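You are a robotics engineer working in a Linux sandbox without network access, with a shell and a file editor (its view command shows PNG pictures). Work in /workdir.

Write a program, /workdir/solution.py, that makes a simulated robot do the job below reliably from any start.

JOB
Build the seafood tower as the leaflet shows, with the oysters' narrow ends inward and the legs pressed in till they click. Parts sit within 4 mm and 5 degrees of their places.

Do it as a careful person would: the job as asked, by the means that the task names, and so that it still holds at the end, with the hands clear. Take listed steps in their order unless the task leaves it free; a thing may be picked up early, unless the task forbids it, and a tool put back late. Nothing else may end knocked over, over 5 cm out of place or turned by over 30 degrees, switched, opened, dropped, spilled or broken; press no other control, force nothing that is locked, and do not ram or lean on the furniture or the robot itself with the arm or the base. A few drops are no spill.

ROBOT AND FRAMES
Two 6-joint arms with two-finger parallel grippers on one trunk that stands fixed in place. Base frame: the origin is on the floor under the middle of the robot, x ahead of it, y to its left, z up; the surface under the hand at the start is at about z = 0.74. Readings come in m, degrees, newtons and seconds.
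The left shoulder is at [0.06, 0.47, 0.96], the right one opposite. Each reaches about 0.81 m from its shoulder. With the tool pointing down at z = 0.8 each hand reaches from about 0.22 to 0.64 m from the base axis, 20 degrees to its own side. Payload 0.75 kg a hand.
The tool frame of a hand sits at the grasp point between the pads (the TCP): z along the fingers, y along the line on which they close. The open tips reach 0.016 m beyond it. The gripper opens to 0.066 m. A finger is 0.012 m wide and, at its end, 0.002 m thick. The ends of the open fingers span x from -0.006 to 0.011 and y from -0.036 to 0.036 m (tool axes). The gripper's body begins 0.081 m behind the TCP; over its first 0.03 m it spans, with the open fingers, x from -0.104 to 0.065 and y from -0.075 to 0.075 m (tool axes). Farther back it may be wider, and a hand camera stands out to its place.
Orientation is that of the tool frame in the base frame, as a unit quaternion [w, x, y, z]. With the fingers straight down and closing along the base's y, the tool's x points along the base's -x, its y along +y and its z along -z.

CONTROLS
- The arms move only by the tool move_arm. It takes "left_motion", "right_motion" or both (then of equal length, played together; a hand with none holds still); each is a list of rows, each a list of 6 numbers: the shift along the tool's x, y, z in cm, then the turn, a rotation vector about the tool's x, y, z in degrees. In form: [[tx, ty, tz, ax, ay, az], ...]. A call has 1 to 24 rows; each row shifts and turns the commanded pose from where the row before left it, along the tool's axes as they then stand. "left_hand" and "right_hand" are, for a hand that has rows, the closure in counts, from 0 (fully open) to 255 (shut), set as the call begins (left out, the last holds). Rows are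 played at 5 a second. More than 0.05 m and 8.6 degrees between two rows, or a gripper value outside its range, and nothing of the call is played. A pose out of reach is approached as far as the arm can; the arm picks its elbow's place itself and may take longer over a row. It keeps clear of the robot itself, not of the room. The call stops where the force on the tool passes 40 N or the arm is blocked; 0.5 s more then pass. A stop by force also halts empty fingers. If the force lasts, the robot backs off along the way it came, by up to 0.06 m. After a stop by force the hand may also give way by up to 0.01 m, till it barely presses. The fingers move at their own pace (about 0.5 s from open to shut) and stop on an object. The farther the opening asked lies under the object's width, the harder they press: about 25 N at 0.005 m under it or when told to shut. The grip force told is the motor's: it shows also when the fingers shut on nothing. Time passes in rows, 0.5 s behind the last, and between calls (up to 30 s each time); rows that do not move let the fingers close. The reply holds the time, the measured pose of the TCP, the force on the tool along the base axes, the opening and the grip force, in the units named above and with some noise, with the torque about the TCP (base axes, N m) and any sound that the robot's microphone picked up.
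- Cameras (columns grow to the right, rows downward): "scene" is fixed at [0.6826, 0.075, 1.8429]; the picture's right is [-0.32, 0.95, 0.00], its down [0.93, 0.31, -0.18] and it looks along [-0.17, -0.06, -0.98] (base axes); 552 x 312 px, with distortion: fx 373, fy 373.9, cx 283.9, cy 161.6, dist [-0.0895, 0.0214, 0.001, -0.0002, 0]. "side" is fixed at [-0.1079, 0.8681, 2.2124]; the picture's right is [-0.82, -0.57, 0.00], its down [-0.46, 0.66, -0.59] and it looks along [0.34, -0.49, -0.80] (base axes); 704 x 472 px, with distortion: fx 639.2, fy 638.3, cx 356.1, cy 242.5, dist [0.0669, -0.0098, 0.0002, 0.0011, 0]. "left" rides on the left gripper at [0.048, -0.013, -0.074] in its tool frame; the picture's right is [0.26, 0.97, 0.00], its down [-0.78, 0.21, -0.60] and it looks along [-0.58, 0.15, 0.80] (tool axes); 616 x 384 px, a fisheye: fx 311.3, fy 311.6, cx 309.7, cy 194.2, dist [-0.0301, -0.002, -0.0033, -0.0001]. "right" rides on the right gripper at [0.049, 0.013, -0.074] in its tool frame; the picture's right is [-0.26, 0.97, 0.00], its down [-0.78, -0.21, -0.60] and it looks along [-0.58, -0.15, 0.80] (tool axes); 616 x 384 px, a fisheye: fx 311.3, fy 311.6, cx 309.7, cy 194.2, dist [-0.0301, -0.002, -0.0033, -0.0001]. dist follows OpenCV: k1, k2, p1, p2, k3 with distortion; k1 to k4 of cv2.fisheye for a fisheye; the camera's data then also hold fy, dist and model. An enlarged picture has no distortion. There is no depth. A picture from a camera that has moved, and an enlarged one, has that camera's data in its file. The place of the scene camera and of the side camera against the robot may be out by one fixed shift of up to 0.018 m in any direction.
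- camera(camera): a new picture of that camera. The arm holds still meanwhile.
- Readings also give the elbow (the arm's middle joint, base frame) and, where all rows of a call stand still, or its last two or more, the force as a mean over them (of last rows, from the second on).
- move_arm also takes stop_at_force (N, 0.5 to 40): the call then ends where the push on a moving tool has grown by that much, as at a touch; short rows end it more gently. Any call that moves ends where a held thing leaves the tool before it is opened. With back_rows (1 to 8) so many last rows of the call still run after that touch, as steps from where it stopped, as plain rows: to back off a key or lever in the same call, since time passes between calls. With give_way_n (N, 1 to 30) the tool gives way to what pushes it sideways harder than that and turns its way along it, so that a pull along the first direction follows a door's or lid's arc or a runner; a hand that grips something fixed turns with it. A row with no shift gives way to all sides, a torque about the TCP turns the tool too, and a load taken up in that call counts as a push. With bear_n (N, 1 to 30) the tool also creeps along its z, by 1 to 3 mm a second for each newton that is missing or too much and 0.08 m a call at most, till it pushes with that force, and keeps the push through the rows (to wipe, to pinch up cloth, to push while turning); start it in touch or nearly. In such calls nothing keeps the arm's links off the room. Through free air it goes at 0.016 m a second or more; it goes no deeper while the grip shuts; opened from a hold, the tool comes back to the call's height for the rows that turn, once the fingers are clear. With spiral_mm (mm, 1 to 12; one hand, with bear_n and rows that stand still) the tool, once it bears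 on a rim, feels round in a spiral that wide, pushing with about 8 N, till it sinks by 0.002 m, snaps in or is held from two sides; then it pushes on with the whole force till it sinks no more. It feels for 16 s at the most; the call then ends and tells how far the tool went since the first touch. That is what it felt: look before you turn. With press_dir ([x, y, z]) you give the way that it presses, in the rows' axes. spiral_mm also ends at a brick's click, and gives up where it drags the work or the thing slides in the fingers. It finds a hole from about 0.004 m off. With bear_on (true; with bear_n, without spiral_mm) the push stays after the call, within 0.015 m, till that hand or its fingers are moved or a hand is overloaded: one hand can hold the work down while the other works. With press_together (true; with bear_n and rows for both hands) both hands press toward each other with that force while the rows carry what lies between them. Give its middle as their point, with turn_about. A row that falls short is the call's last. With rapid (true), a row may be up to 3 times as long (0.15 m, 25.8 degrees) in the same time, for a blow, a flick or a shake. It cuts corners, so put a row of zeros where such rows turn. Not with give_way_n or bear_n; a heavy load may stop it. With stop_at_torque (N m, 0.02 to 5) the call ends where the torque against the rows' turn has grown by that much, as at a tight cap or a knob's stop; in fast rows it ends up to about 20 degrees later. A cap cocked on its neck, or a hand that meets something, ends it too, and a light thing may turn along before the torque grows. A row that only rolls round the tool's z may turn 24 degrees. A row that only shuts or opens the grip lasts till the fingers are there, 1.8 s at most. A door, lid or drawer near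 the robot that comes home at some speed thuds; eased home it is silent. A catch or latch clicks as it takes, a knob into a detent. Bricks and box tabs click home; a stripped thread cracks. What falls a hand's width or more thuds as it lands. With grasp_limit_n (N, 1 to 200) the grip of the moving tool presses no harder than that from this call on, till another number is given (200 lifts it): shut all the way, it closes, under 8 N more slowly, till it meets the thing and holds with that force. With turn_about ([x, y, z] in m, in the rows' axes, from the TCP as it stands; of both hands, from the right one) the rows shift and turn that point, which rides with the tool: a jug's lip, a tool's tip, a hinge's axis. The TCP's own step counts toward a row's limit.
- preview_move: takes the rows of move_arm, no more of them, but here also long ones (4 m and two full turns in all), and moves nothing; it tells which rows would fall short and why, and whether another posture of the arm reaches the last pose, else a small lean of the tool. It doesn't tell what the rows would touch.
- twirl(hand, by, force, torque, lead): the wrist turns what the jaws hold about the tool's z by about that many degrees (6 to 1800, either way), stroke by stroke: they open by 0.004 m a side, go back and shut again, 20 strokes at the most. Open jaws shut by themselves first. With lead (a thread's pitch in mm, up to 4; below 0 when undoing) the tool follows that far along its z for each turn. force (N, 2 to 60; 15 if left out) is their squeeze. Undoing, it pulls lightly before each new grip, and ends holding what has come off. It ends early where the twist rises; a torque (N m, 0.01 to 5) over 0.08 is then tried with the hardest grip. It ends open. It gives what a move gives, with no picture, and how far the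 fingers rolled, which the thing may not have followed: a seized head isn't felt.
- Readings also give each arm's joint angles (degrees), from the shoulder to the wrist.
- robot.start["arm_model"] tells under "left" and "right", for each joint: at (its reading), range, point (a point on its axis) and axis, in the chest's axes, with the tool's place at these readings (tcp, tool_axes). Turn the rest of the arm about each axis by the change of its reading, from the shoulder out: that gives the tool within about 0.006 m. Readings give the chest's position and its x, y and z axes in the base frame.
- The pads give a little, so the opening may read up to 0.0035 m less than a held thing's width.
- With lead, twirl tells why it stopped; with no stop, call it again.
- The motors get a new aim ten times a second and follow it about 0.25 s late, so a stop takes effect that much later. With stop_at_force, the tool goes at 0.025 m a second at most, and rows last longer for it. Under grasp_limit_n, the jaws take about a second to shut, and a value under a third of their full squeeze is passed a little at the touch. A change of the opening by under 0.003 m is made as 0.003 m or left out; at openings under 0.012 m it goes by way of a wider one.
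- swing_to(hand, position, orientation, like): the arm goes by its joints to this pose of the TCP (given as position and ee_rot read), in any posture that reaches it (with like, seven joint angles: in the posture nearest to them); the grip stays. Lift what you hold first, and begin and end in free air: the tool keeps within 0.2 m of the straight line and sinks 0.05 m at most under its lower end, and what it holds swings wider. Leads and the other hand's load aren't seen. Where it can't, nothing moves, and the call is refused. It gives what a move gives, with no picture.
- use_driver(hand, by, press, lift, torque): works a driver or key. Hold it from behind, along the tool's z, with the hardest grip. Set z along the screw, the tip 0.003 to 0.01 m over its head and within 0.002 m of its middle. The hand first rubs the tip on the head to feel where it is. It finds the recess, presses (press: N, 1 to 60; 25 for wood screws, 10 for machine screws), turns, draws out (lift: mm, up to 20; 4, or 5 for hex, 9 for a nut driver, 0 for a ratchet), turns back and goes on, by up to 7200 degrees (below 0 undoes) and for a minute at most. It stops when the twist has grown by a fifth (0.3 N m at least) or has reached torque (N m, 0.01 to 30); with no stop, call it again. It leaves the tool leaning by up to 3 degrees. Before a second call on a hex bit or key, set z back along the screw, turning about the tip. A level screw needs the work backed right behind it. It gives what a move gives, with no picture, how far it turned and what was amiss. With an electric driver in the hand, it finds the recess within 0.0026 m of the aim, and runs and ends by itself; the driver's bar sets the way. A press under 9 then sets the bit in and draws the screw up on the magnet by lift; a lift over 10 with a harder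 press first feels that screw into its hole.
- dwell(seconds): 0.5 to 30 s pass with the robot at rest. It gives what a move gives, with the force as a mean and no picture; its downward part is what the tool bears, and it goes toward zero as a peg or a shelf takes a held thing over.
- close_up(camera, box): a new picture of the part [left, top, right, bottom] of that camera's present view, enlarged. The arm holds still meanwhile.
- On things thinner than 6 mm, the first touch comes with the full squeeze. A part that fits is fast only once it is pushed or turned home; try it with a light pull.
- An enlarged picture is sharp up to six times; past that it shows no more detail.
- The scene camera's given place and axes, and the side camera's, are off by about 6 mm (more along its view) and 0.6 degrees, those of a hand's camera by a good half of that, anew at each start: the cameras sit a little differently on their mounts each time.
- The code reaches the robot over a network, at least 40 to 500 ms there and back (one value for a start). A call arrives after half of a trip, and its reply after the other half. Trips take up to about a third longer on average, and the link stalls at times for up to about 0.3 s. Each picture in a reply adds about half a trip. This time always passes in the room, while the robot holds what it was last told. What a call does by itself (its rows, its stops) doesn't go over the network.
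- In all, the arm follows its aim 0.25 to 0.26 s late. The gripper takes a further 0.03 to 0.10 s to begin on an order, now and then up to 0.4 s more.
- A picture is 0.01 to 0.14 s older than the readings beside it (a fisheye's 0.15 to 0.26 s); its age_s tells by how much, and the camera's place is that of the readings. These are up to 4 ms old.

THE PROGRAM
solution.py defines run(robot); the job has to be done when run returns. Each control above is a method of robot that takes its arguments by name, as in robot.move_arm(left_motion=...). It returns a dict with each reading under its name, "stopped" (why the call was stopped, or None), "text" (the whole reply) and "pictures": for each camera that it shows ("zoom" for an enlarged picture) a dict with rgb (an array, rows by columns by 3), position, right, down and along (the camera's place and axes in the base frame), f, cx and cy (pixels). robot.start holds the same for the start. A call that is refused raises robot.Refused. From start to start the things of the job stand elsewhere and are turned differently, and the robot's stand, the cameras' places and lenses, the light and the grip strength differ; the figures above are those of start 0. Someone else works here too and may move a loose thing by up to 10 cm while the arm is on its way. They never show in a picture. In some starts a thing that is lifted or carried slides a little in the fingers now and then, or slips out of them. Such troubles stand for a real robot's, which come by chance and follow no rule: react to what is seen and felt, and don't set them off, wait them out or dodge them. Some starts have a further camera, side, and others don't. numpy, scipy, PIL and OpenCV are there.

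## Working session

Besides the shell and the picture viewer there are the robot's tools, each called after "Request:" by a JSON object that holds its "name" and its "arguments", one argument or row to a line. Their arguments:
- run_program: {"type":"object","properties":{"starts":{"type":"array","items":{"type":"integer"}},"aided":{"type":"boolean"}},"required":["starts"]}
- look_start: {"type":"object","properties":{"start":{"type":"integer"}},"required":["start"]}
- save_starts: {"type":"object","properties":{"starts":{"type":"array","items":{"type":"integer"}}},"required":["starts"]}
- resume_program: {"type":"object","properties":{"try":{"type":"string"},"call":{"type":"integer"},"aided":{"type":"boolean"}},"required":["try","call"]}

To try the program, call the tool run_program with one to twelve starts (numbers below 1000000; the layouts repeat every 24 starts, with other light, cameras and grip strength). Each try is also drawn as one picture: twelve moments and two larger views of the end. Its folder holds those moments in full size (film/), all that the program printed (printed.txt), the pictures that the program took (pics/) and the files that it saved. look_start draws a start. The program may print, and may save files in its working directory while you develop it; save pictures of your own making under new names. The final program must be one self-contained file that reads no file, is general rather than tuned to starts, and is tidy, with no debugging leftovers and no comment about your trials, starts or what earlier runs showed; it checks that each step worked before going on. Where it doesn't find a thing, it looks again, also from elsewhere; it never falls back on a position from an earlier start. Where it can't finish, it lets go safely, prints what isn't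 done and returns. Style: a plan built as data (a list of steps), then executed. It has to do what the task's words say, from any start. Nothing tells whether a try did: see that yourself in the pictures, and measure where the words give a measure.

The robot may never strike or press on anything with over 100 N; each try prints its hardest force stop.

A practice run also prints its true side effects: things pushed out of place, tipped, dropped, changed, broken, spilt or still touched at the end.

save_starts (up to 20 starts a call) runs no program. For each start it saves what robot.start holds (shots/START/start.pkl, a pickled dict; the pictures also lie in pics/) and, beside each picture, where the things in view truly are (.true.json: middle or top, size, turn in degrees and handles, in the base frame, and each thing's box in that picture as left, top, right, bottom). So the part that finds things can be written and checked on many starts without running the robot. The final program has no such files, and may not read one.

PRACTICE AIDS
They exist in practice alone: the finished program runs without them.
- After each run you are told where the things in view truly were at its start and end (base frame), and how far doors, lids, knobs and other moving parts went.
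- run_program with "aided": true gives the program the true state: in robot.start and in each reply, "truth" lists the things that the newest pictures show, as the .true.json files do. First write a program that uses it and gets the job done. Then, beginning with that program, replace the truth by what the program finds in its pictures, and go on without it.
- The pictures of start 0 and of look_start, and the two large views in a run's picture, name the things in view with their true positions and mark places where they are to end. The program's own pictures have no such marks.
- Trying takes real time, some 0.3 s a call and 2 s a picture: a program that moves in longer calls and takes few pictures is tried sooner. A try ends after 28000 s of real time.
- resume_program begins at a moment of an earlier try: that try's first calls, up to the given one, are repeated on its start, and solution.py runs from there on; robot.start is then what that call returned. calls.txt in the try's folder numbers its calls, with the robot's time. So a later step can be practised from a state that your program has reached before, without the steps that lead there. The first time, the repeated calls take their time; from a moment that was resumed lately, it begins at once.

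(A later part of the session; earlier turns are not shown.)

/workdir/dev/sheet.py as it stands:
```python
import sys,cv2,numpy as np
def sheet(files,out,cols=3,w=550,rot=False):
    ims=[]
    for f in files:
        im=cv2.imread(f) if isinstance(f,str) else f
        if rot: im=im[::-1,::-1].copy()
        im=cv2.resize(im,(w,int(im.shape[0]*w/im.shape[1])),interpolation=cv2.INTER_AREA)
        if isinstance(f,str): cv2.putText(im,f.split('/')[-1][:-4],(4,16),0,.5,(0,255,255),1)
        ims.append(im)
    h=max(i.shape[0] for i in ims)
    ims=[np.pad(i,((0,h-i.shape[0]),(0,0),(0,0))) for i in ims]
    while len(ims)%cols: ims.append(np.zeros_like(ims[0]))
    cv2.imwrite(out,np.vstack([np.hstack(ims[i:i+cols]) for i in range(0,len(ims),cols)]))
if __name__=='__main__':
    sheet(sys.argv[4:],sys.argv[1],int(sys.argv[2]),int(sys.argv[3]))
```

Request:
{"name": "run_program", "arguments": {
  "starts": [128,129,130,131,132,133,134,135,136,137,138,139],
  "aided": true
}}

```text
start 128: the program ran to its end; ended at 1210 s after 591 calls; force stops 0; side effects: none; picture: runs/038_start128/film.png
truly, at the start (base frame, m): large ice platter middle [0.393, -0.053, 0.76], turned -91.0 degrees; oyster middle [0.282, 0.349, 0.755], turned 7.0 degrees; oyster middle [0.285, 0.266, 0.755], turned -5.0 degrees; oyster middle [0.289, 0.183, 0.755], turned 5.0 degrees; oyster middle [0.374, 0.352, 0.755], turned -2.0 degrees; oyster middle [0.377, 0.269, 0.755], turned 10.0 degrees; oyster middle [0.38, 0.186, 0.755], turned -1.0 degrees; lemon half middle [0.285, -0.272, 0.755], turned -90.0 degrees; lemon half middle [0.285, -0.338, 0.755], turned -90.0 degrees; lemon half middle [0.285, -0.404, 0.755], turned -90.0 degrees; sauce pot middle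 [0.285, -0.47, 0.761], turned -90.0 degrees; small ice dish middle [0.455, -0.34, 0.777], turned -90.0 degrees; prawn middle [0.453, 0.358, 0.752], turned 8.0 degrees; mussel middle [0.653, 0.249, 0.749], turned -141.0 degrees; prawn middle [0.457, 0.274, 0.752], turned -3.0 degrees; mussel middle [0.614, 0.385, 0.749], turned -109.0 degrees
truly, at the end (base frame, m): large ice platter middle [0.393, -0.053, 0.76], turned -91.0 degrees; oyster middle [0.313, -0.004, 0.771], turned 149.0 degrees; oyster middle [0.311, -0.101, 0.771], turned -152.0 degrees; oyster middle [0.391, -0.149, 0.771], turned -91.0 degrees; oyster middle [0.395, 0.041, 0.771], turned 89.0 degrees; oyster middle [0.475, -0.008, 0.771], turned 29.0 degrees; oyster middle [0.475, -0.104, 0.771], turned -30.0 degrees; lemon half middle [0.449, 0.043, 0.771], turned 29.0 degrees; lemon half middle [0.447, -0.152, 0.771], turned -91.0 degrees; lemon half middle [0.28, -0.051, 0.771], turned -91.0 degrees; sauce pot middle [0.392, -0.052, 0.777], turned -92.0 degrees; small ice dish middle [0.405, -0.053, 0.904], turned -91.0 degrees; prawn middle [0.366, -0.007, 0.892], turned 120.0 degrees; mussel middle [0.42, -0.011, 0.892], turned 60.0 degrees; prawn middle [0.369, -0.099, 0.892], turned -121.0 degrees; mussel middle [0.345, -0.051, 0.892], turned 179.0 degrees
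1 troubles 590 EVAL sa1 1.4mm 0deg z0 t0 | oy6 2.2mm 1deg z0 t0 | le3 1.7mm 0deg z0 t0 | sm1 1.5mm 0deg z0 t0 | pr2 1.4mm 1deg z2 t0 | mu2 2.0mm 1deg z2 t0

start 129: the program ran to its end; ended at 1582 s after 605 calls; force stops 0; side effects: none; picture: runs/038_start129/film.png
truly, at the start (base frame, m): large ice platter middle [0.398, -0.05, 0.76], turned -90.0 degrees; oyster middle [0.276, 0.323, 0.755], turned 17.0 degrees; oyster middle [0.293, 0.242, 0.755], turned 5.0 degrees; oyster middle [0.311, 0.161, 0.755], turned 15.0 degrees; oyster middle [0.366, 0.342, 0.755], turned 8.0 degrees; oyster middle [0.383, 0.261, 0.755], turned 20.0 degrees; oyster middle [0.401, 0.18, 0.755], turned 9.0 degrees; lemon half middle [0.295, -0.274, 0.755], turned -94.0 degrees; lemon half middle [0.291, -0.34, 0.755], turned -94.0 degrees; lemon half middle [0.287, -0.405, 0.755], turned -94.0 degrees; sauce pot middle [0.282, -0.471, 0.761], turned -94.0 degrees; small ice dish middle [0.46, -0.352, 0.777], turned -94.0 degrees; prawn middle [0.443, 0.361, 0.753], turned 18.0 degrees; mussel middle [0.509, 0.373, 0.753], turned 6.0 degrees; prawn middle [0.461, 0.279, 0.753], turned 7.0 degrees; mussel middle [0.614, 0.318, 0.749], turned -23.0 degrees
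truly, at the end (base frame, m): large ice platter middle [0.398, -0.05, 0.76], turned -90.0 degrees; oyster middle [0.345, 0.209, 0.761], turned 56.0 degrees; oyster middle [0.481, -0.001, 0.771], turned 30.0 degrees; oyster middle [0.399, -0.144, 0.771], turned -90.0 degrees; oyster middle [0.398, 0.046, 0.771], turned 90.0 degrees; oyster middle [0.317, -0.098, 0.771], turned -150.0 degrees; oyster middle [0.48, -0.097, 0.771], turned -30.0 degrees; lemon half middle [0.295, -0.274, 0.755], turned -94.0 degrees; lemon half middle [0.291, -0.34, 0.755], turned -94.0 degrees; lemon half middle [0.287, -0.405, 0.755], turned -94.0 degrees; sauce pot middle [0.397, -0.05, 0.777], turned -94.0 degrees; small ice dish middle [0.46, -0.352, 0.777], turned -94.0 degrees; prawn middle [0.444, 0.36, 0.753], turned 18.0 degrees; mussel middle [0.51, 0.372, 0.754], turned 6.0 degrees; prawn middle [0.462, 0.279, 0.753], turned 7.0 degrees; mussel middle [0.614, 0.318, 0.749], turned -23.0 degrees
stopping: gave up on: lay oyster at 150 degrees on the platter
not done: 19 lay oyster at 150 degrees on the platter
8 troubles 604 EVAL sa1 1.0mm 0deg z0 t0 | oy6 172.4mm 34deg z33 t56 | le3 307.3mm 0deg z16 t0 | sm1 305.6mm 4deg z127 t0 | pr2 664.4mm 109deg z9 t0 | mu2 681.7mm 79deg z14 t0

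start 130: the program ran to its end; ended at 1398 s after 711 calls; force stops 0; side effects: none; picture: runs/038_start130/film.png
truly, at the start (base frame, m): large ice platter middle [0.375, -0.048, 0.76], turned -90.0 degrees; oyster middle [0.283, 0.337, 0.755], turned 5.0 degrees; oyster middle [0.283, 0.254, 0.755], turned -7.0 degrees; oyster middle [0.283, 0.171, 0.755], turned 3.0 degrees; oyster middle [0.375, 0.337, 0.755], turned -4.0 degrees; oyster middle [0.375, 0.254, 0.755], turned 8.0 degrees; oyster middle [0.375, 0.171, 0.755], turned -3.0 degrees; lemon half middle [0.308, -0.274, 0.755], turned -95.0 degrees; lemon half middle [0.302, -0.34, 0.755], turned -95.0 degrees; lemon half middle [0.296, -0.406, 0.755], turned -95.0 degrees; sauce pot middle [0.29, -0.472, 0.761], turned -95.0 degrees; small ice dish middle [0.471, -0.358, 0.777], turned -95.0 degrees; prawn middle [0.455, 0.34, 0.752], turned 6.0 degrees; mussel middle [0.591, 0.309, 0.749], turned -99.0 degrees; prawn middle [0.455, 0.256, 0.752], turned -5.0 degrees; mussel middle [0.627, 0.226, 0.749], turned -80.0 degrees
truly, at the end (base frame, m): large ice platter middle [0.375, -0.048, 0.76], turned -90.0 degrees; oyster middle [0.294, 0.0, 0.771], turned 149.0 degrees; oyster middle [0.294, -0.096, 0.771], turned -151.0 degrees; oyster middle [0.375, -0.144, 0.771], turned -91.0 degrees; oyster middle [0.378, 0.046, 0.771], turned 90.0 degrees; oyster middle [0.457, -0.001, 0.771], turned 30.0 degrees; oyster middle [0.458, -0.098, 0.771], turned -30.0 degrees; lemon half middle [0.432, 0.049, 0.771], turned 101.0 degrees; lemon half middle [0.429, -0.146, 0.771], turned -95.0 degrees; lemon half middle [0.264, -0.046, 0.771], turned -96.0 degrees; sauce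 pot middle [0.375, -0.046, 0.777], turned -96.0 degrees; small ice dish middle [0.388, -0.048, 0.904], turned -90.0 degrees; prawn middle [0.35, -0.003, 0.892], turned 120.0 degrees; mussel middle [0.326, -0.047, 0.892], turned -180.0 degrees; prawn middle [0.35, -0.095, 0.892], turned -121.0 degrees; mussel middle [0.402, -0.007, 0.892], turned 62.0 degrees
0 troubles 710 EVAL sa1 2.0mm 0deg z0 t0 | oy6 3.2mm 1deg z0 t0 | le3 2.2mm 0deg z0 t0 | sm1 2.5mm 0deg z0 t0 | pr2 2.2mm 1deg z2 t0 | mu2 3.3mm 2deg z2 t0

start 131: the program ran to its end; ended at 1531 s after 724 calls; force stops 0; side effects: none; picture: runs/038_start131/film.png
truly, at the start (base frame, m): large ice platter middle [0.448, -0.15, 0.76], turned -90.0 degrees; oyster middle [0.323, 0.26, 0.755], turned -162.0 degrees; oyster middle [0.341, 0.165, 0.755], turned -7.0 degrees; oyster middle [0.341, 0.082, 0.755], turned 3.0 degrees; oyster middle [0.433, 0.248, 0.755], turned -4.0 degrees; oyster middle [0.433, 0.165, 0.755], turned 8.0 degrees; oyster middle [0.433, 0.082, 0.755], turned -3.0 degrees; lemon half middle [0.335, -0.372, 0.755], turned -90.0 degrees; lemon half middle [0.335, -0.438, 0.755], turned -90.0 degrees; lemon half middle [0.359, -0.498, 0.755], turned 95.0 degrees; sauce pot middle [0.364, -0.573, 0.761], turned 86.0 degrees; small ice dish middle [0.505, -0.44, 0.777], turned -90.0 degrees; prawn middle [0.513, 0.25, 0.752], turned 6.0 degrees; mussel middle [0.583, 0.08, 0.753], turned 139.0 degrees; prawn middle [0.513, 0.167, 0.752], turned -5.0 degrees; mussel middle [0.697, 0.119, 0.749], turned 173.0 degrees
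truly, at the end (base frame, m): large ice platter middle [0.448, -0.15, 0.76], turned -90.0 degrees; oyster middle [0.368, -0.102, 0.771], turned 150.0 degrees; oyster middle [0.365, -0.196, 0.771], turned -151.0 degrees; oyster middle [0.447, -0.245, 0.771], turned -91.0 degrees; oyster middle [0.45, -0.055, 0.771], turned 90.0 degrees; oyster middle [0.53, -0.101, 0.771], turned 31.0 degrees; oyster middle [0.531, -0.199, 0.771], turned -28.0 degrees; lemon half middle [0.505, -0.052, 0.771], turned -1.0 degrees; lemon half middle [0.504, -0.247, 0.771], turned -136.0 degrees; lemon half middle [0.337, -0.15, 0.771], turned -175.0 degrees; sauce pot middle [0.447, -0.151, 0.777], turned 86.0 degrees; small ice dish middle [0.459, -0.15, 0.904], turned -90.0 degrees; prawn middle [0.42, -0.105, 0.892], turned 117.0 degrees; mussel middle [0.472, -0.194, 0.892], turned -60.0 degrees; prawn middle [0.423, -0.196, 0.892], turned -122.0 degrees; mussel middle [0.472, -0.106, 0.892], turned 60.0 degrees
1 troubles 723 EVAL sa1 1.4mm 0deg z0 t0 | oy6 2.3mm 2deg z0 t0 | le3 1.4mm 0deg z0 t0 | sm1 0.5mm 0deg z0 t0 | pr2 0.8mm 3deg z2 t0 | mu2 2.0mm 0deg z2 t0

start 132: the program ran to its end; ended at 1762 s after 802 calls; force stops 0; side effects: none; picture: runs/038_start132/film.png
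truly, at the start (base frame, m): large ice platter middle [0.475, -0.042, 0.76], turned -92.0 degrees; oyster middle [0.341, 0.348, 0.755], turned 5.0 degrees; oyster middle [0.341, 0.265, 0.755], turned -7.0 degrees; oyster middle [0.341, 0.182, 0.755], turned 3.0 degrees; oyster middle [0.433, 0.348, 0.755], turned -4.0 degrees; oyster middle [0.433, 0.265, 0.755], turned 8.0 degrees; oyster middle [0.433, 0.182, 0.755], turned -3.0 degrees; lemon half middle [0.317, -0.274, 0.755], turned -88.0 degrees; lemon half middle [0.32, -0.34, 0.755], turned -88.0 degrees; lemon half middle [0.322, -0.405, 0.755], turned -88.0 degrees; sauce pot middle [0.325, -0.471, 0.761], turned -88.0 degrees; small ice dish middle [0.49, -0.335, 0.777], turned -88.0 degrees; prawn middle [0.513, 0.35, 0.752], turned 6.0 degrees; mussel middle [0.721, 0.251, 0.749], turned 160.0 degrees; prawn middle [0.513, 0.267, 0.752], turned -5.0 degrees; mussel middle [0.6, 0.259, 0.753], turned -74.0 degrees
truly, at the end (base frame, m): large ice platter middle [0.475, -0.042, 0.76], turned -92.0 degrees; oyster middle [0.395, 0.01, 0.771], turned 148.0 degrees; oyster middle [0.39, -0.088, 0.771], turned -152.0 degrees; oyster middle [0.472, -0.137, 0.771], turned -92.0 degrees; oyster middle [0.479, 0.055, 0.771], turned 90.0 degrees; oyster middle [0.558, 0.003, 0.771], turned 27.0 degrees; oyster middle [0.554, -0.093, 0.771], turned -31.0 degrees; lemon half middle [0.534, 0.053, 0.771], turned 76.0 degrees; lemon half middle [0.527, -0.14, 0.771], turned -90.0 degrees; lemon half middle [0.362, -0.037, 0.771], turned -15.0 degrees; sauce pot middle [0.476, -0.041, 0.777], turned 118.0 degrees; small ice dish middle [0.47, -0.052, 0.904], turned 148.0 degrees; prawn middle [0.528, -0.04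, 0.892], turned -3.0 degrees; mussel middle [0.503, 0.002, 0.892], turned 58.0 degrees; prawn middle [0.449, 0.005, 0.892], turned 117.0 degrees; mussel middle [0.499, -0.087, 0.892], turned -62.0 degrees
2 troubles 801 EVAL sa1 1.4mm 0deg z0 t0 | oy6 2.2mm 2deg z0 t0 | le3 1.5mm 0deg z0 t0 | sm1 1.2mm 0deg z0 t0 | pr2 3.5mm 1deg z2 t0 | mu2 1.9mm 0deg z2 t0

start 133: the program ran to its end; ended at 2170 s after 1010 calls; force stops 0; side effects: none; picture: runs/038_start133/film.png
truly, at the start (base frame, m): large ice platter middle [0.457, -0.107, 0.76], turned -176.0 degrees; oyster middle [0.382, 0.301, 0.755], turned 6.0 degrees; oyster middle [0.383, 0.218, 0.755], turned -6.0 degrees; oyster middle [0.385, 0.135, 0.755], turned 4.0 degrees; oyster middle [0.474, 0.302, 0.755], turned -3.0 degrees; oyster middle [0.475, 0.219, 0.755], turned 9.0 degrees; oyster middle [0.477, 0.136, 0.755], turned -2.0 degrees; lemon half middle [0.385, -0.322, 0.755], turned -90.0 degrees; lemon half middle [0.385, -0.388, 0.755], turned -90.0 degrees; lemon half middle [0.385, -0.454, 0.755], turned -90.0 degrees; sauce pot middle [0.385, -0.52, 0.761], turned -90.0 degrees; small ice dish middle [0.555, -0.39, 0.777], turned -90.0 degrees; prawn middle [0.553, 0.306, 0.752], turned 7.0 degrees; mussel middle [0.733, 0.227, 0.749], turned -147.0 degrees; prawn middle [0.555, 0.223, 0.752], turned -4.0 degrees; mussel middle [0.728, 0.314, 0.749], turned -16.0 degrees
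truly, at the end (base frame, m): large ice platter middle [0.457, -0.107, 0.76], turned -176.0 degrees; oyster middle [0.362, -0.113, 0.771], turned -174.0 degrees; oyster middle [0.416, -0.193, 0.771], turned -116.0 degrees; oyster middle [0.511, -0.186, 0.771], turned -56.0 degrees; oyster middle [0.402, -0.028, 0.771], turned 124.0 degrees; oyster middle [0.497, -0.021, 0.771], turned 64.0 degrees; oyster middle [0.551, -0.102, 0.771], turned 3.0 degrees; lemon half middle [0.449, 0.005, 0.771], turned 34.0 degrees; lemon half middle [0.556, -0.156, 0.771], turned 108.0 degrees; lemon half middle [0.362, -0.17, 0.771], turned -147.0 degrees; sauce pot middle [0.456, -0.108, 0.777], turned -87.0 degrees; small ice dish middle [0.467, -0.1, 0.904], turned -56.0 degrees; prawn middle [0.41, -0.085, 0.892], turned 153.0 degrees; mussel middle [0.714, 0.247, 0.751], turned -141.0 degrees; prawn middle [0.462, -0.16, 0.892], turned -86.0 degrees; mussel middle [0.728, 0.314, 0.749], turned -16.0 degrees
stopping: gave up on: lay mussel at 60 degrees on the small dish
not done: 3 lay mussel at 60 degrees on the small dish
20 troubles 1009 EVAL sa1 1.4mm 0deg z0 t0 | oy6 1.9mm 2deg z0 t0 | le3 2.2mm 0deg z0 t0 | sm1 1.7mm 0deg z0 t0 | pr2 1.9mm 1deg z2 t0 | mu2 459.2mm 125deg z146 t63

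start 134: the program ran to its end; ended at 1542 s after 775 calls; force stops 0; side effects: none; picture: runs/038_start134/film.png
truly, at the start (base frame, m): large ice platter middle [0.399, -0.059, 0.76], turned -89.0 degrees; oyster middle [0.287, 0.344, 0.755], turned 6.0 degrees; oyster middle [0.288, 0.261, 0.755], turned -6.0 degrees; oyster middle [0.26, 0.161, 0.755], turned 61.0 degrees; oyster middle [0.379, 0.345, 0.755], turned -3.0 degrees; oyster middle [0.38, 0.262, 0.755], turned 9.0 degrees; oyster middle [0.381, 0.179, 0.755], turned -2.0 degrees; lemon half middle [0.299, -0.274, 0.755], turned -92.0 degrees; lemon half middle [0.297, -0.34, 0.755], turned -92.0 degrees; lemon half middle [0.295, -0.406, 0.755], turned -92.0 degrees; sauce pot middle [0.293, -0.472, 0.761], turned -92.0 degrees; small ice dish middle [0.467, -0.347, 0.777], turned -92.0 degrees; prawn middle [0.458, 0.348, 0.752], turned 7.0 degrees; mussel middle [0.669, 0.204, 0.749], turned 2.0 degrees; prawn middle [0.46, 0.265, 0.752], turned -4.0 degrees; mussel middle [0.578, 0.307, 0.749], turned -85.0 degrees
truly, at the end (base frame, m): large ice platter middle [0.399, -0.059, 0.76], turned -89.0 degrees; oyster middle [0.318, -0.013, 0.771], turned 150.0 degrees; oyster middle [0.317, -0.11, 0.771], turned -150.0 degrees; oyster middle [0.401, -0.152, 0.771], turned -88.0 degrees; oyster middle [0.399, 0.036, 0.771], turned 90.0 degrees; oyster middle [0.481, -0.011, 0.771], turned 30.0 degrees; oyster middle [0.48, -0.106, 0.771], turned -30.0 degrees; lemon half middle [0.453, 0.04, 0.771], turned 108.0 degrees; lemon half middle [0.456, -0.157, 0.771], turned -85.0 degrees; lemon half middle [0.288, -0.059, 0.771], turned -10.0 degrees; sauce pot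 middle [0.398, -0.06, 0.777], turned -87.0 degrees; small ice dish middle [0.41, -0.059, 0.904], turned -89.0 degrees; prawn middle [0.372, -0.013, 0.892], turned 120.0 degrees; mussel middle [0.424, -0.103, 0.892], turned -60.0 degrees; prawn middle [0.374, -0.104, 0.892], turned -118.0 degrees; mussel middle [0.424, -0.014, 0.892], turned 61.0 degrees
3 troubles 774 EVAL sa1 1.4mm 0deg z0 t0 | oy6 2.3mm 1deg z0 t0 | le3 2.2mm 0deg z0 t0 | sm1 0.5mm 0deg z0 t0 | pr2 2.6mm 1deg z2 t2 | mu2 1.8mm 1deg z2 t0

start 135: the program ran to its end; ended at 1674 s after 758 calls; force stops 0; side effects: none; picture: runs/038_start135/film.png
truly, at the start (base frame, m): large ice platter middle [0.414, -0.061, 0.76], turned -91.0 degrees; oyster middle [0.272, 0.361, 0.755], turned 149.0 degrees; oyster middle [0.291, 0.265, 0.755], turned -7.0 degrees; oyster middle [0.291, 0.182, 0.755], turned 3.0 degrees; oyster middle [0.383, 0.348, 0.755], turned -4.0 degrees; oyster middle [0.383, 0.265, 0.755], turned 8.0 degrees; oyster middle [0.383, 0.182, 0.755], turned -3.0 degrees; lemon half middle [0.264, -0.272, 0.755], turned -166.0 degrees; lemon half middle [0.285, -0.338, 0.755], turned -90.0 degrees; lemon half middle [0.285, -0.404, 0.755], turned -90.0 degrees; sauce pot middle [0.285, -0.47, 0.761], turned -90.0 degrees; small ice dish middle [0.455, -0.34, 0.777], turned -90.0 degrees; prawn middle [0.463, 0.35, 0.752], turned 6.0 degrees; mussel middle [0.634, 0.235, 0.749], turned 115.0 degrees; prawn middle [0.463, 0.267, 0.752], turned -5.0 degrees; mussel middle [0.533, 0.2, 0.753], turned 78.0 degrees
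truly, at the end (base frame, m): large ice platter middle [0.414, -0.061, 0.76], turned -91.0 degrees; oyster middle [0.332, -0.012, 0.771], turned 149.0 degrees; oyster middle [0.331, -0.107, 0.771], turned -150.0 degrees; oyster middle [0.412, -0.156, 0.771], turned -90.0 degrees; oyster middle [0.416, 0.033, 0.771], turned 89.0 degrees; oyster middle [0.499, -0.013, 0.771], turned 30.0 degrees; oyster middle [0.497, -0.108, 0.771], turned -31.0 degrees; lemon half middle [0.47, 0.037, 0.771], turned -31.0 degrees; lemon half middle [0.468, -0.158, 0.771], turned -90.0 degrees; lemon half middle [0.302, -0.058, 0.771], turned -12.0 degrees; sauce pot middle [0.414, -0.06, 0.777], turned -90.0 degrees; small ice dish middle [0.425, -0.061, 0.904], turned -91.0 degrees; prawn middle [0.387, -0.015, 0.892], turned 120.0 degrees; mussel middle [0.44, -0.015, 0.892], turned 60.0 degrees; prawn middle [0.388, -0.105, 0.892], turned -122.0 degrees; mussel middle [0.439, -0.105, 0.892], turned -61.0 degrees
2 troubles 757 EVAL sa1 1.0mm 0deg z0 t0 | oy6 2.7mm 1deg z0 t0 | le3 2.6mm 0deg z0 t0 | sm1 0.5mm 0deg z0 t0 | pr2 2.2mm 1deg z2 t0 | mu2 2.2mm 1deg z2 t0

start 136: the program ran to its end; ended at 1429 s after 737 calls; force stops 0; side effects: none; picture: runs/038_start136/film.png
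truly, at the start (base frame, m): large ice platter middle [0.417, -0.059, 0.76], turned -89.0 degrees; oyster middle [0.286, 0.347, 0.755], turned 2.0 degrees; oyster middle [0.282, 0.265, 0.755], turned -10.0 degrees; oyster middle [0.278, 0.182, 0.755], turned 0.0 degrees; oyster middle [0.378, 0.343, 0.755], turned -7.0 degrees; oyster middle [0.374, 0.261, 0.755], turned 5.0 degrees; oyster middle [0.37, 0.178, 0.755], turned -6.0 degrees; lemon half middle [0.288, -0.271, 0.755], turned 124.0 degrees; lemon half middle [0.275, -0.338, 0.755], turned -91.0 degrees; lemon half middle [0.274, -0.404, 0.755], turned -91.0 degrees; sauce pot middle [0.273, -0.47, 0.761], turned -91.0 degrees; small ice dish middle [0.445, -0.344, 0.777], turned -91.0 degrees; prawn middle [0.457, 0.342, 0.752], turned 4.0 degrees; mussel middle [0.628, 0.274, 0.749], turned -109.0 degrees; prawn middle [0.454, 0.259, 0.752], turned -7.0 degrees; mussel middle [0.525, 0.287, 0.753], turned -46.0 degrees
truly, at the end (base frame, m): large ice platter middle [0.417, -0.058, 0.76], turned -89.0 degrees; oyster middle [0.335, -0.013, 0.771], turned 150.0 degrees; oyster middle [0.336, -0.106, 0.771], turned -151.0 degrees; oyster middle [0.419, -0.153, 0.771], turned -90.0 degrees; oyster middle [0.417, 0.035, 0.771], turned 90.0 degrees; oyster middle [0.5, -0.01, 0.771], turned 30.0 degrees; oyster middle [0.501, -0.105, 0.771], turned -30.0 degrees; lemon half middle [0.471, 0.041, 0.771], turned -27.0 degrees; lemon half middle [0.474, -0.157, 0.771], turned -91.0 degrees; lemon half middle [0.306, -0.06, 0.771], turned -16.0 degrees; sauce pot middle [0.417, -0.057, 0.777], turned -91.0 degrees; small ice dish middle [0.429, -0.058, 0.904], turned -89.0 degrees; prawn middle [0.391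, -0.012, 0.892], turned 121.0 degrees; mussel middle [0.367, -0.058, 0.892], turned -180.0 degrees; prawn middle [0.394, -0.104, 0.892], turned -120.0 degrees; mussel middle [0.443, -0.013, 0.892], turned 60.0 degrees
0 troubles 736 EVAL sa1 1.0mm 0deg z0 t0 | oy5 2.6mm 1deg z0 t0 | le3 3.1mm 0deg z0 t0 | sm1 1.5mm 0deg z0 t0 | pr3 2.1mm 1deg z2 t0 | mu2 1.2mm 1deg z2 t0

start 137: the program ran to its end; ended at 1978 s after 852 calls; force stops 0; side effects: none; picture: runs/038_start137/film.png
truly, at the start (base frame, m): large ice platter middle [0.51, -0.043, 0.76], turned -91.0 degrees; oyster middle [0.379, 0.357, 0.755], turned 3.0 degrees; oyster middle [0.376, 0.274, 0.755], turned -9.0 degrees; oyster middle [0.374, 0.191, 0.755], turned 1.0 degrees; oyster middle [0.471, 0.355, 0.755], turned -6.0 degrees; oyster middle [0.468, 0.272, 0.755], turned 6.0 degrees; oyster middle [0.466, 0.189, 0.755], turned -5.0 degrees; lemon half middle [0.409, -0.27, 0.755], turned -97.0 degrees; lemon half middle [0.401, -0.335, 0.755], turned -97.0 degrees; lemon half middle [0.393, -0.401, 0.755], turned -97.0 degrees; sauce pot middle [0.385, -0.466, 0.761], turned -97.0 degrees; small ice dish middle [0.569, -0.358, 0.777], turned -97.0 degrees; prawn middle [0.55, 0.355, 0.752], turned 4.0 degrees; mussel middle [0.71, 0.251, 0.749], turned -80.0 degrees; prawn middle [0.548, 0.271, 0.752], turned -7.0 degrees; mussel middle [0.621, 0.376, 0.753], turned 167.0 degrees
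truly, at the end (base frame, m): large ice platter middle [0.51, -0.043, 0.76], turned -90.0 degrees; oyster middle [0.428, 0.003, 0.771], turned 149.0 degrees; oyster middle [0.428, -0.09, 0.771], turned -150.0 degrees; oyster middle [0.511, -0.137, 0.771], turned -90.0 degrees; oyster middle [0.51, 0.051, 0.771], turned 89.0 degrees; oyster middle [0.594, 0.006, 0.771], turned 29.0 degrees; oyster middle [0.592, -0.092, 0.771], turned -29.0 degrees; lemon half middle [0.567, 0.055, 0.771], turned -143.0 degrees; lemon half middle [0.565, -0.142, 0.771], turned -100.0 degrees; lemon half middle [0.398, -0.044, 0.771], turned -10.0 degrees; sauce pot middle [0.509, -0.044, 0.777], turned -97.0 degrees; small ice dish middle [0.521, -0.043, 0.904], turned -90.0 degrees; prawn middle [0.484, 0.003, 0.892], turned 120.0 degrees; mussel middle [0.536, 0.001, 0.892], turned 59.0 degrees; prawn middle [0.485, -0.089, 0.892], turned -119.0 degrees; mussel middle [0.458, -0.043, 0.892], turned 180.0 degrees
4 troubles 851 EVAL sa1 1.4mm 0deg z0 t0 | oy6 2.3mm 1deg z0 t0 | le3 2.2mm 0deg z0 t0 | sm1 0.5mm 0deg z0 t0 | pr2 1.6mm 1deg z2 t0 | mu2 1.5mm 1deg z2 t0

start 138: the program ran to its end; ended at 1524 s after 758 calls; force stops 0; side effects: none; picture: runs/038_start138/film.png
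truly, at the start (base frame, m): large ice platter middle [0.418, -0.155, 0.76], turned -90.0 degrees; oyster middle [0.281, 0.258, 0.755], turned 2.0 degrees; oyster middle [0.276, 0.175, 0.755], turned -10.0 degrees; oyster middle [0.271, 0.092, 0.755], turned 0.0 degrees; oyster middle [0.373, 0.252, 0.755], turned -7.0 degrees; oyster middle [0.368, 0.169, 0.755], turned 5.0 degrees; oyster middle [0.363, 0.087, 0.755], turned -6.0 degrees; lemon half middle [0.271, -0.369, 0.755], turned -89.0 degrees; lemon half middle [0.272, -0.435, 0.755], turned -89.0 degrees; lemon half middle [0.273, -0.501, 0.755], turned -89.0 degrees; sauce pot middle [0.273, -0.567, 0.761], turned -89.0 degrees; small ice dish middle [0.442, -0.435, 0.777], turned -89.0 degrees; prawn middle [0.452, 0.25, 0.752], turned 3.0 degrees; mussel middle [0.642, 0.219, 0.749], turned 129.0 degrees; prawn middle [0.448, 0.167, 0.752], turned -8.0 degrees; mussel middle [0.623, 0.144, 0.749], turned 171.0 degrees
truly, at the end (base frame, m): large ice platter middle [0.418, -0.155, 0.76], turned -90.0 degrees; oyster middle [0.337, -0.106, 0.771], turned 151.0 degrees; oyster middle [0.335, -0.202, 0.771], turned -151.0 degrees; oyster middle [0.418, -0.249, 0.771], turned -90.0 degrees; oyster middle [0.418, -0.058, 0.771], turned 89.0 degrees; oyster middle [0.503, -0.108, 0.771], turned 31.0 degrees; oyster middle [0.5, -0.202, 0.771], turned -31.0 degrees; lemon half middle [0.474, -0.057, 0.771], turned 16.0 degrees; lemon half middle [0.472, -0.251, 0.771], turned -89.0 degrees; lemon half middle [0.307, -0.153, 0.771], turned -166.0 degrees; sauce pot middle [0.418, -0.153, 0.777], turned -90.0 degrees; small ice dish middle [0.43, -0.155, 0.904], turned -90.0 degrees; prawn middle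 [0.39, -0.111, 0.892], turned 118.0 degrees; mussel middle [0.366, -0.154, 0.892], turned 180.0 degrees; prawn middle [0.393, -0.201, 0.892], turned -122.0 degrees; mussel middle [0.445, -0.11, 0.892], turned 60.0 degrees
1 troubles 757 EVAL sa1 2.0mm 0deg z0 t0 | oy6 2.8mm 1deg z0 t0 | le3 2.2mm 0deg z0 t0 | sm1 1.5mm 0deg z0 t0 | pr2 2.1mm 2deg z2 t0 | mu2 2.7mm 0deg z2 t0

start 139: the program ran to its end; ended at 1417 s after 706 calls; force stops 0; side effects: none; picture: runs/038_start139/film.png
truly, at the start (base frame, m): large ice platter middle [0.405, -0.049, 0.76], turned -91.0 degrees; oyster middle [0.278, 0.376, 0.755], turned -150.0 degrees; oyster middle [0.277, 0.281, 0.755], turned -80.0 degrees; oyster middle [0.291, 0.182, 0.755], turned 3.0 degrees; oyster middle [0.383, 0.348, 0.755], turned -4.0 degrees; oyster middle [0.383, 0.265, 0.755], turned 8.0 degrees; oyster middle [0.383, 0.182, 0.755], turned -3.0 degrees; lemon half middle [0.285, -0.272, 0.755], turned -90.0 degrees; lemon half middle [0.285, -0.338, 0.755], turned -90.0 degrees; lemon half middle [0.285, -0.404, 0.755], turned -90.0 degrees; sauce pot middle [0.285, -0.47, 0.761], turned -90.0 degrees; small ice dish middle [0.455, -0.34, 0.777], turned -90.0 degrees; prawn middle [0.463, 0.35, 0.752], turned 6.0 degrees; mussel middle [0.713, 0.251, 0.749], turned 21.0 degrees; prawn middle [0.463, 0.267, 0.752], turned -5.0 degrees; mussel middle [0.616, 0.199, 0.749], turned -170.0 degrees
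truly, at the end (base frame, m): large ice platter middle [0.405, -0.049, 0.76], turned -91.0 degrees; oyster middle [0.322, 0.001, 0.771], turned 149.0 degrees; oyster middle [0.323, -0.093, 0.771], turned -151.0 degrees; oyster middle [0.404, -0.143, 0.771], turned -91.0 degrees; oyster middle [0.407, 0.047, 0.771], turned 89.0 degrees; oyster middle [0.488, -0.003, 0.771], turned 30.0 degrees; oyster middle [0.486, -0.099, 0.771], turned -31.0 degrees; lemon half middle [0.461, 0.047, 0.771], turned -169.0 degrees; lemon half middle [0.459, -0.146, 0.771], turned -92.0 degrees; lemon half middle [0.292, -0.046, 0.771], turned -16.0 degrees; sauce pot middle [0.406, -0.049, 0.777], turned -91.0 degrees; small ice dish middle [0.417, -0.049, 0.904], turned -91.0 degrees; prawn middle [0.378, -0.004, 0.892], turned 119.0 degrees; mussel middle [0.355, -0.047, 0.892], turned 180.0 degrees; prawn middle [0.379, -0.094, 0.892], turned -119.0 degrees; mussel middle [0.431, -0.005, 0.892], turned 59.0 degrees
2 troubles 705 EVAL sa1 1.0mm 0deg z0 t0 | oy6 2.3mm 1deg z0 t0 | le3 1.7mm 0deg z0 t0 | sm1 1.5mm 0deg z0 t0 | pr2 1.8mm 2deg z2 t0 | mu2 1.8mm 1deg z2 t0
```

```bash
cd /workdir/dev; cat nv.py; grep -n "TROUBLE" ../runs/038_start129/notes.txt | cut -c1-120; grep -n "TROUBLE" ../runs/038_start133/notes.txt | cut -c1-120
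```

```text
import sys,re
# compact notes: one line per hop;  python nv.py RUN [lo hi]
f=f'/workdir/runs/{sys.argv[1]}/notes.txt'; lo=int(sys.argv[2]) if len(sys.argv)>2 else 0; hi=int(sys.argv[3]) if len(sys.argv)>3 else 1e9
full=len(sys.argv)>2
r1=lambda s:re.sub(r'\s+',' ',re.sub(r'-?\d+\.\d*',lambda m:f'{float(m.group()):.1f}'.replace('-0.0','0').replace('.0',''),s)).replace('[ ','[').replace(' ]',']')
r0=lambda s:re.sub(r'\s+',' ',re.sub(r'-?\d+\.\d*',lambda m:f'{round(float(m.group()))}',s)).replace('[ ','[').replace(' ]',']')
nums=lambda s:[float(x) for x in re.findall(r'-?\d+\.?\d*',s)]
out=''; last=None; res=0
for l in open(f):
    m=re.match(r'(\d+) +(\S+) ?(.*)',l.strip())
    if not m: continue
    c,k,rest=int(m.group(1)),m.group(2),m.group(3)
    if c<lo or c>hi or k in('calibration','thing','fingers','STATE') or (k=='survey' and not full): continue
    if k=='fit':
        q=re.match(r'(\D+) (\d\.\d+) (\d+)',rest)
        if (c,q.group(1))!=last and (full or float(q.group(2))<.56): out+=f' {q.group(1)[:2]}{float(q.group(2))*100:.0f}'+(f'/{q.group(3)}@{c}' if float(q.group(2))<.56 else '')
        last=(c,q.group(1))
    elif k=='plan': print(out) if out else 0; out=f'{c} '+r0(rest).replace('left','L').replace('right','R')
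    elif k=='hop': out+=' >'+('' if 'True' in rest else 'REST')+r0(rest.split()[1])
    elif k=='held':
        v=nums(rest)
        if full or max(map(abs,v))>3.5: out+=' H'+r0(rest)
    elif k=='result':
        v=nums(rest); e=(v[0]**2+v[1]**2)**.5; a=v[5] if rest[:2] in('oy','pr','mu') else 0
        if full or e>2 or abs(a)>2.5: out+=f' ={rest[:2]}{e:.1f}/{a:.0f}'
    elif k in('pick','place'):
        if full or nums(rest)[0]>1.9: out+=f' {k}'+r1(rest)
    elif k=='gap': out+=' G'+r0(rest)
    elif k in('down','press','off') and not full: out+=' '+k[0]+'%.0f/%.0f'%tuple(nums(rest)[-2:])
    elif k=='>>': out+=' >>'+rest[:40] if 'stopped' not in rest and not rest.startswith('stops so far') else ''
    elif k=='TROUBLE': out+=f' !!{c} '+rest[:90]
    else: out+=f' {k}'+r1(rest)
print(out)
150:83 TROUBLE the fingers did not get round the oyster alone
154:86 TROUBLE the oyster was not where it had been
323:140 TROUBLE the right arm stopped in row 11 (right hand): the held thing left the tool; the commanded pose is now th
389:219 TROUBLE the left arm stopped in row 12 (left hand): the held thing left the tool; the commanded pose is now the 
792:375 TROUBLE the oyster was not where it had been
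953:470 TROUBLE no oyster is to be found
1036:536 TROUBLE no oyster is to be found
1119:602 TROUBLE no oyster is to be found
707:750 TROUBLE the mussel was not where it had been
716:761 TROUBLE the fingers did not get round the mussel alone
737:773 TROUBLE the mussel was not where it had been
741:782 TROUBLE the mussel was not where it had been
745:788 TROUBLE the mussel was not where it had been
749:795 TROUBLE the mussel was not where it had been
757:810 TROUBLE the mussel was not where it had been
790:830 TROUBLE the mussel was not where it had been
794:839 TROUBLE the mussel was not where it had been
802:854 TROUBLE the mussel was not where it had been
810:868 TROUBLE the mussel was not where it had been
818:884 TROUBLE the mussel was not where it had been
826:901 TROUBLE the mussel was not where it had been
834:916 TROUBLE the mussel was not where it had been
842:931 TROUBLE the mussel was not where it had been
850:946 TROUBLE the mussel was not where it had been
858:961 TROUBLE the mussel was not where it had been
866:977 TROUBLE the mussel was not where it had been
874:992 TROUBLE the mussel was not where it had been
882:1007 TROUBLE the mussel was not where it had been
```

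```bash
cd /workdir/dev; cat pv.py mk.py | cut -c1-220
```

```text
"""python pv.py RUN:call[:x,y,z] ... -> montage of the pictures taken at or after those calls, cropped round a point"""
from mk import *
ims=[]
for a in sys.argv[1:]:
    p=a.split(':'); R=Run(p[0]); f=next(f for f in R.fits if f['pic']>=int(p[1])); v=R.view(f)
    im=np.clip(v.image,0,255).astype(np.uint8)[:,:,::-1].copy()
    P=np.array([float(x) for x in p[2].split(',')])/1000 if len(p)>2 else f['out'][:3,3]
    u=np.clip(v.project(P[None])[0].astype(int),0,[616,384]); im=cv2.copyMakeBorder(im,200,200,200,200,0)
    im=cv2.resize(im[u[1]+110:u[1]+290,u[0]+80:u[0]+320],(400,300),interpolation=cv2.INTER_CUBIC); cv2.putText(im,f'{p[0][4:]} {f["pic"]}',(5,20),0,.6,(0,0,255),2); ims.append(im)
while len(ims)%3: ims.append(ims[0]*0)
cv2.imwrite('/workdir/viz/a.png',np.vstack([np.hstack(ims[i:i+3]) for i in range(0,len(ims),3)]))
"""helpers for model building"""
import sys; sys.path.insert(0,'/workdir/dev')
import pickle, numpy as np
exec(''.join(open(f'/workdir/dev/src/{f}.py').read() for f in ('p1_core','p2_fit','p3_models','p4_arm','p5_room','p6_job','p7_job','rec')))
np.set_printoptions(suppress=True, precision=2, linewidth=170)
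from sheet import sheet
def rd(o,h):
    w,x,y,z=o[h+'_ee_rot']; return pose(o[h+'_position'],Rotation.from_quat([x,y,z,w]).as_matrix())
def mount(h):
    s=SIDE[h]; R=np.array([[0.2572*s,0.9664,0],[-0.7755,0.2064*s,-0.5967],[-0.5767,0.1535*s,0.8024]]).T
    u,_,vt=np.linalg.svd(R); return pose([0.0485,-0.0130*s,-0.0737],u@vt)
def truecam(h,frame,x):
    T=frame@inverse(mount(h)); T=shifted(forward(h,joints_for(h,T)+x[:6]),x[6:9]); return T@pose(x[9:12])@mount(h),T
def calib(s,h):
    rows=[r for r in pickle.load(open('/workdir/dev/cal0.pkl','rb'))[s] if r['h']==h]
    def f(x):
        o=[]
        for r in rows:
            C,_=truecam(h,pose(r['pc'],r['Rcam']),x); D=inverse(pose(r['pt'],r['Rt']))@C
            o.append(np.r_[(carry(D,[0,0,.14])-[0,0,.14])*1000,turn_of(D[:3,:3])/DEG*3])
        return np.r_[np.ravel(o),x[:6]*10,x[6:]*30]
    return least_squares(f,np.zeros(12)).x
def draw(view,outline,frame,reach=1.5*MM,k=1):
    im=cv2.resize(np.clip(view.image,0,255).astype(np.uint8)[:,:,::-1],None,fx=k,fy=k,interpolation=cv2.INTER_CUBIC).copy(); eye=(inverse(frame)@view.frame)[:3,3]
    for pc in outline:
        for u in view.project(carry(frame,pc.seen_from(eye)[0])): cv2.circle(im,tuple(np.clip(np.round(((u+.5)*k-.5)*8),-1e5,1e5).astype(int)),10,(255,0,255),-1,cv2.LINE_AA,3)
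    for u in find_edges(view,outline,frame,reach)[1]: cv2.circle(im,tuple(np.round(((u+.5)*k-.5)*8).astype(int)),6,(0,255,0),-1,cv2.LINE_AA,3)
    return im
def objviews(name):
    L=pickle.load(open('/workdir/runs/009_start9/log.pkl','rb')); out=[]; X={}
    for i,(n,k,o) in enumerate(L):
        if n=='obj' and o[0]==name:
            h=o[1]; X.setdefault(h,None); X[h]=calib(9,h) if X[h] is None else X[h]
            v=View(L[i-1][2]['pictures']['zoom'],np.array([1.02,.99,1.0])); v.frame,v.tool=truecam(h,v.frame,X[h]); out.append(v)
    return out
def refine(views,frames,make,p0,sig,reaches=(3,2,1.2,1,.8,.6),vs=(.4,.4,.4,.1,.1,.1),extra=None):
    """fit model parameters p (mm) and small per-view pose changes"""
    p=np.array(p0,float); n=len(p); d=np.zeros((len(views),6)); sig=np.broadcast_to(sig,n); sc=np.array([MM]*3+[DEG]*3)
    F=lambda i,d:frames[i]@pose(d[i,:3]*MM,spin(d[i,3:]*DEG))
    for reach in reaches:
        obs=[]
        for i,v in enumerate(views):
            eye=(inverse(F(i,d))@v.frame)[:3,3]
            for j,pc in enumerate(make(p)):
                full=pc.points if not isinstance(pc,Tube) else pc.seen_from(eye)[0]
                if not len(pc.seen_from(eye)[0]): continue
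                P,uv,nn,s,_=find_edges(v,[pc],F(i,d),reach*MM)
                if len(P): obs.append((i,j,eye,np.linalg.norm(P[:,None]-full[None],axis=2).argmin(1),uv,nn,s,len(full)))
        def f(x):
            m=make(x[:n]); dd=x[n:].reshape(-1,6); o=[]
            for i,j,eye,idx,uv,nn,s,cnt in obs:
                full=m[j].points if not isinstance(m[j],Tube) else m[j].seen_from(eye)[0]
                if len(full)!=cnt: o.append(np.zeros(len(idx))); continue
                r=((views[i].project(carry(F(i,dd),full[idx]))-uv)*nn).sum(1)/s/MM/(reach*.25)
                o.append(np.sign(r)*np.sqrt(np.log1p(r*r)))
            return np.concatenate(o+[(x[:n]-p0)/sig,(dd/vs).ravel()]+([extra(x[:n])] if extra else []))
        r=least_squares(f,np.r_[p,d.ravel()],max_nfev=5,diff_step=None); p=r.x[:n]; d=r.x[n:].reshape(-1,6)
    print('points',sum(len(o[3]) for o in obs),'rms',np.sqrt(np.mean(r.fun**2))*reach*.25)
    return p,[F(i,d) for i in range(len(views))]
def ortho(v,frame,half,step=0.15*MM,grid=10):
    line=np.arange(-int(half/step),int(half/step)+1)*step
    x,y=np.meshgrid(line,-line)
    im=sample(np.ascontiguousarray(np.clip(v.image,0,255).astype(np.uint8)[:,:,::-1]),v.project(carry(frame,np.stack([x,y,0*x],-1)))).copy()
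    n=int(half/step)
    if grid:
      for g in range(-int(half/MM/grid),int(half/MM/grid)+1):
        for h in range(-int(half/MM/grid),int(half/MM/grid)+1):
            cv2.circle(im,(n+round(g*grid*MM/step),n-round(h*grid*MM/step)),3 if g==h==0 else 1,(255,0,0),-1)
    return im
def star(radii,z,a=1,b=1,x=0,y=0):
    t=np.arange(len(radii))*2*np.pi/len(radii)
    d=unit(np.c_[a*np.cos(t),b*np.sin(t)])
    return np.c_[x+radii*d[:,0],y+radii*d[:,1],z+0*t]*MM
import glob
KIND={k.name:k for k in list(globals().values()) if isinstance(k,Kind)}
class Run:
    def __init__(s,name):
        s.dir=(glob.glob(f'/workdir/runs/{name}')+glob.glob(f'/workdir/runs/{name}*'))[0]; s.log=pickle.load(open(s.dir+'/log.pkl','rb'))
        files=sorted(glob.glob(s.dir+'/pics/*.png'),key=lambda f:int(f.split('/')[-1].split('_')[0])); n=sum(n in('camera','close_up') for n,k,o in s.log)
        files=[f for f in files if not f.endswith('_scene.png') or f==files[0]]; files=files[len(files)-n:]; s.pic={}; s.fits=[]; s.calls={}; c=0
        st=[o for n,k,o in s.log if n=='state' and 'arms' in o]; s.bal={a['hand']:a['balance'] for a in st[0]['arms']} if st else {h:np.ones(3) for h in HANDS}
        for n,k,o in s.log:
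            if n=='resume': c=k
            elif n=='fit': k['call']=c; k['pic']=max(s.pic); s.fits.append(k)
            elif n not in('state','start'):
                c+=1; s.calls[c]=(n,k,o)
                if n in('camera','close_up'): s.pic[c]=(files[len(s.pic)],k['camera'],list(o['pictures'].values())[0])
    def raw(s,c): return cv2.imread(s.pic[c][0])
    def view(s,f):
        c=f['pic']; file,h,p=s.pic[c]; v=View(dict(p,rgb=s.raw(c)[:,:,::-1]),s.bal.get(h,np.ones(3))); v.frame=f['frame']
        v.clear=np.frombuffer(zlib.decompress(f['clear']),np.uint8).reshape(v.clear.shape).astype(np.float32); return v
    def refit(s,f): return Fit([s.view(f).without(f['hidden'])],KIND[f['kind']].outline,f['guess'],f['slack'],f['reach'])
    def show(s,f,k=2,crop=None,frame=None):
        v=s.view(f).without(f['hidden']); F=f['out'] if frame is None else frame; im=draw(v,KIND[f['kind']].outline,F,k=k)
        m=cv2.resize(v.clear,None,fx=k,fy=k,interpolation=cv2.INTER_NEAREST).astype(np.uint8); cs,_=cv2.findContours(m,cv2.RETR_LIST,cv2.CHAIN_APPROX_SIMPLE); cv2.drawContours(im,cs,-1,(0,0,255),1)
        if crop:
            u=(v.project(carry(F,KIND[f['kind']].face[0].points).mean(0))*k).astype(int); im=np.pad(im,((crop,crop),(crop,crop),(0,0))); u=np.clip(u,0,[616*k,384*k]); im=im[u[1]:u[1]+2*crop,u[0]:u[0]+2*crop].copy()
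        cv2.putText(im,f"{f['pic']} {f['kind'][:5]} {f['share']:.2f} {f['matched']}",(4,14),0,.5,(0,255,255),1); return im
class Fake: calls=0
def job_at(R,name):
    st=[o for n,k,o in R.log if n=='state' and str(k)==str(name)][0]
    return restore(Fake(),copy.deepcopy(st))
def path_of(R,c,arm):
    """true poses commanded in call c, as shifts from the pose before"""
    n,k,o=R.calls[c]; h=arm.hand; prev=R.calls[max(i for i in R.calls if i<c and R.calls[i][0]=='move_arm')][2]; T=rd(prev,h); out=[]
    for r in k[h+'_motion']: T=T@pose(np.array(r[:3])/100,spin(np.array(r[3:])*DEG)); out.append(arm.tool_at(joints_for(h,T)))
    return out
```

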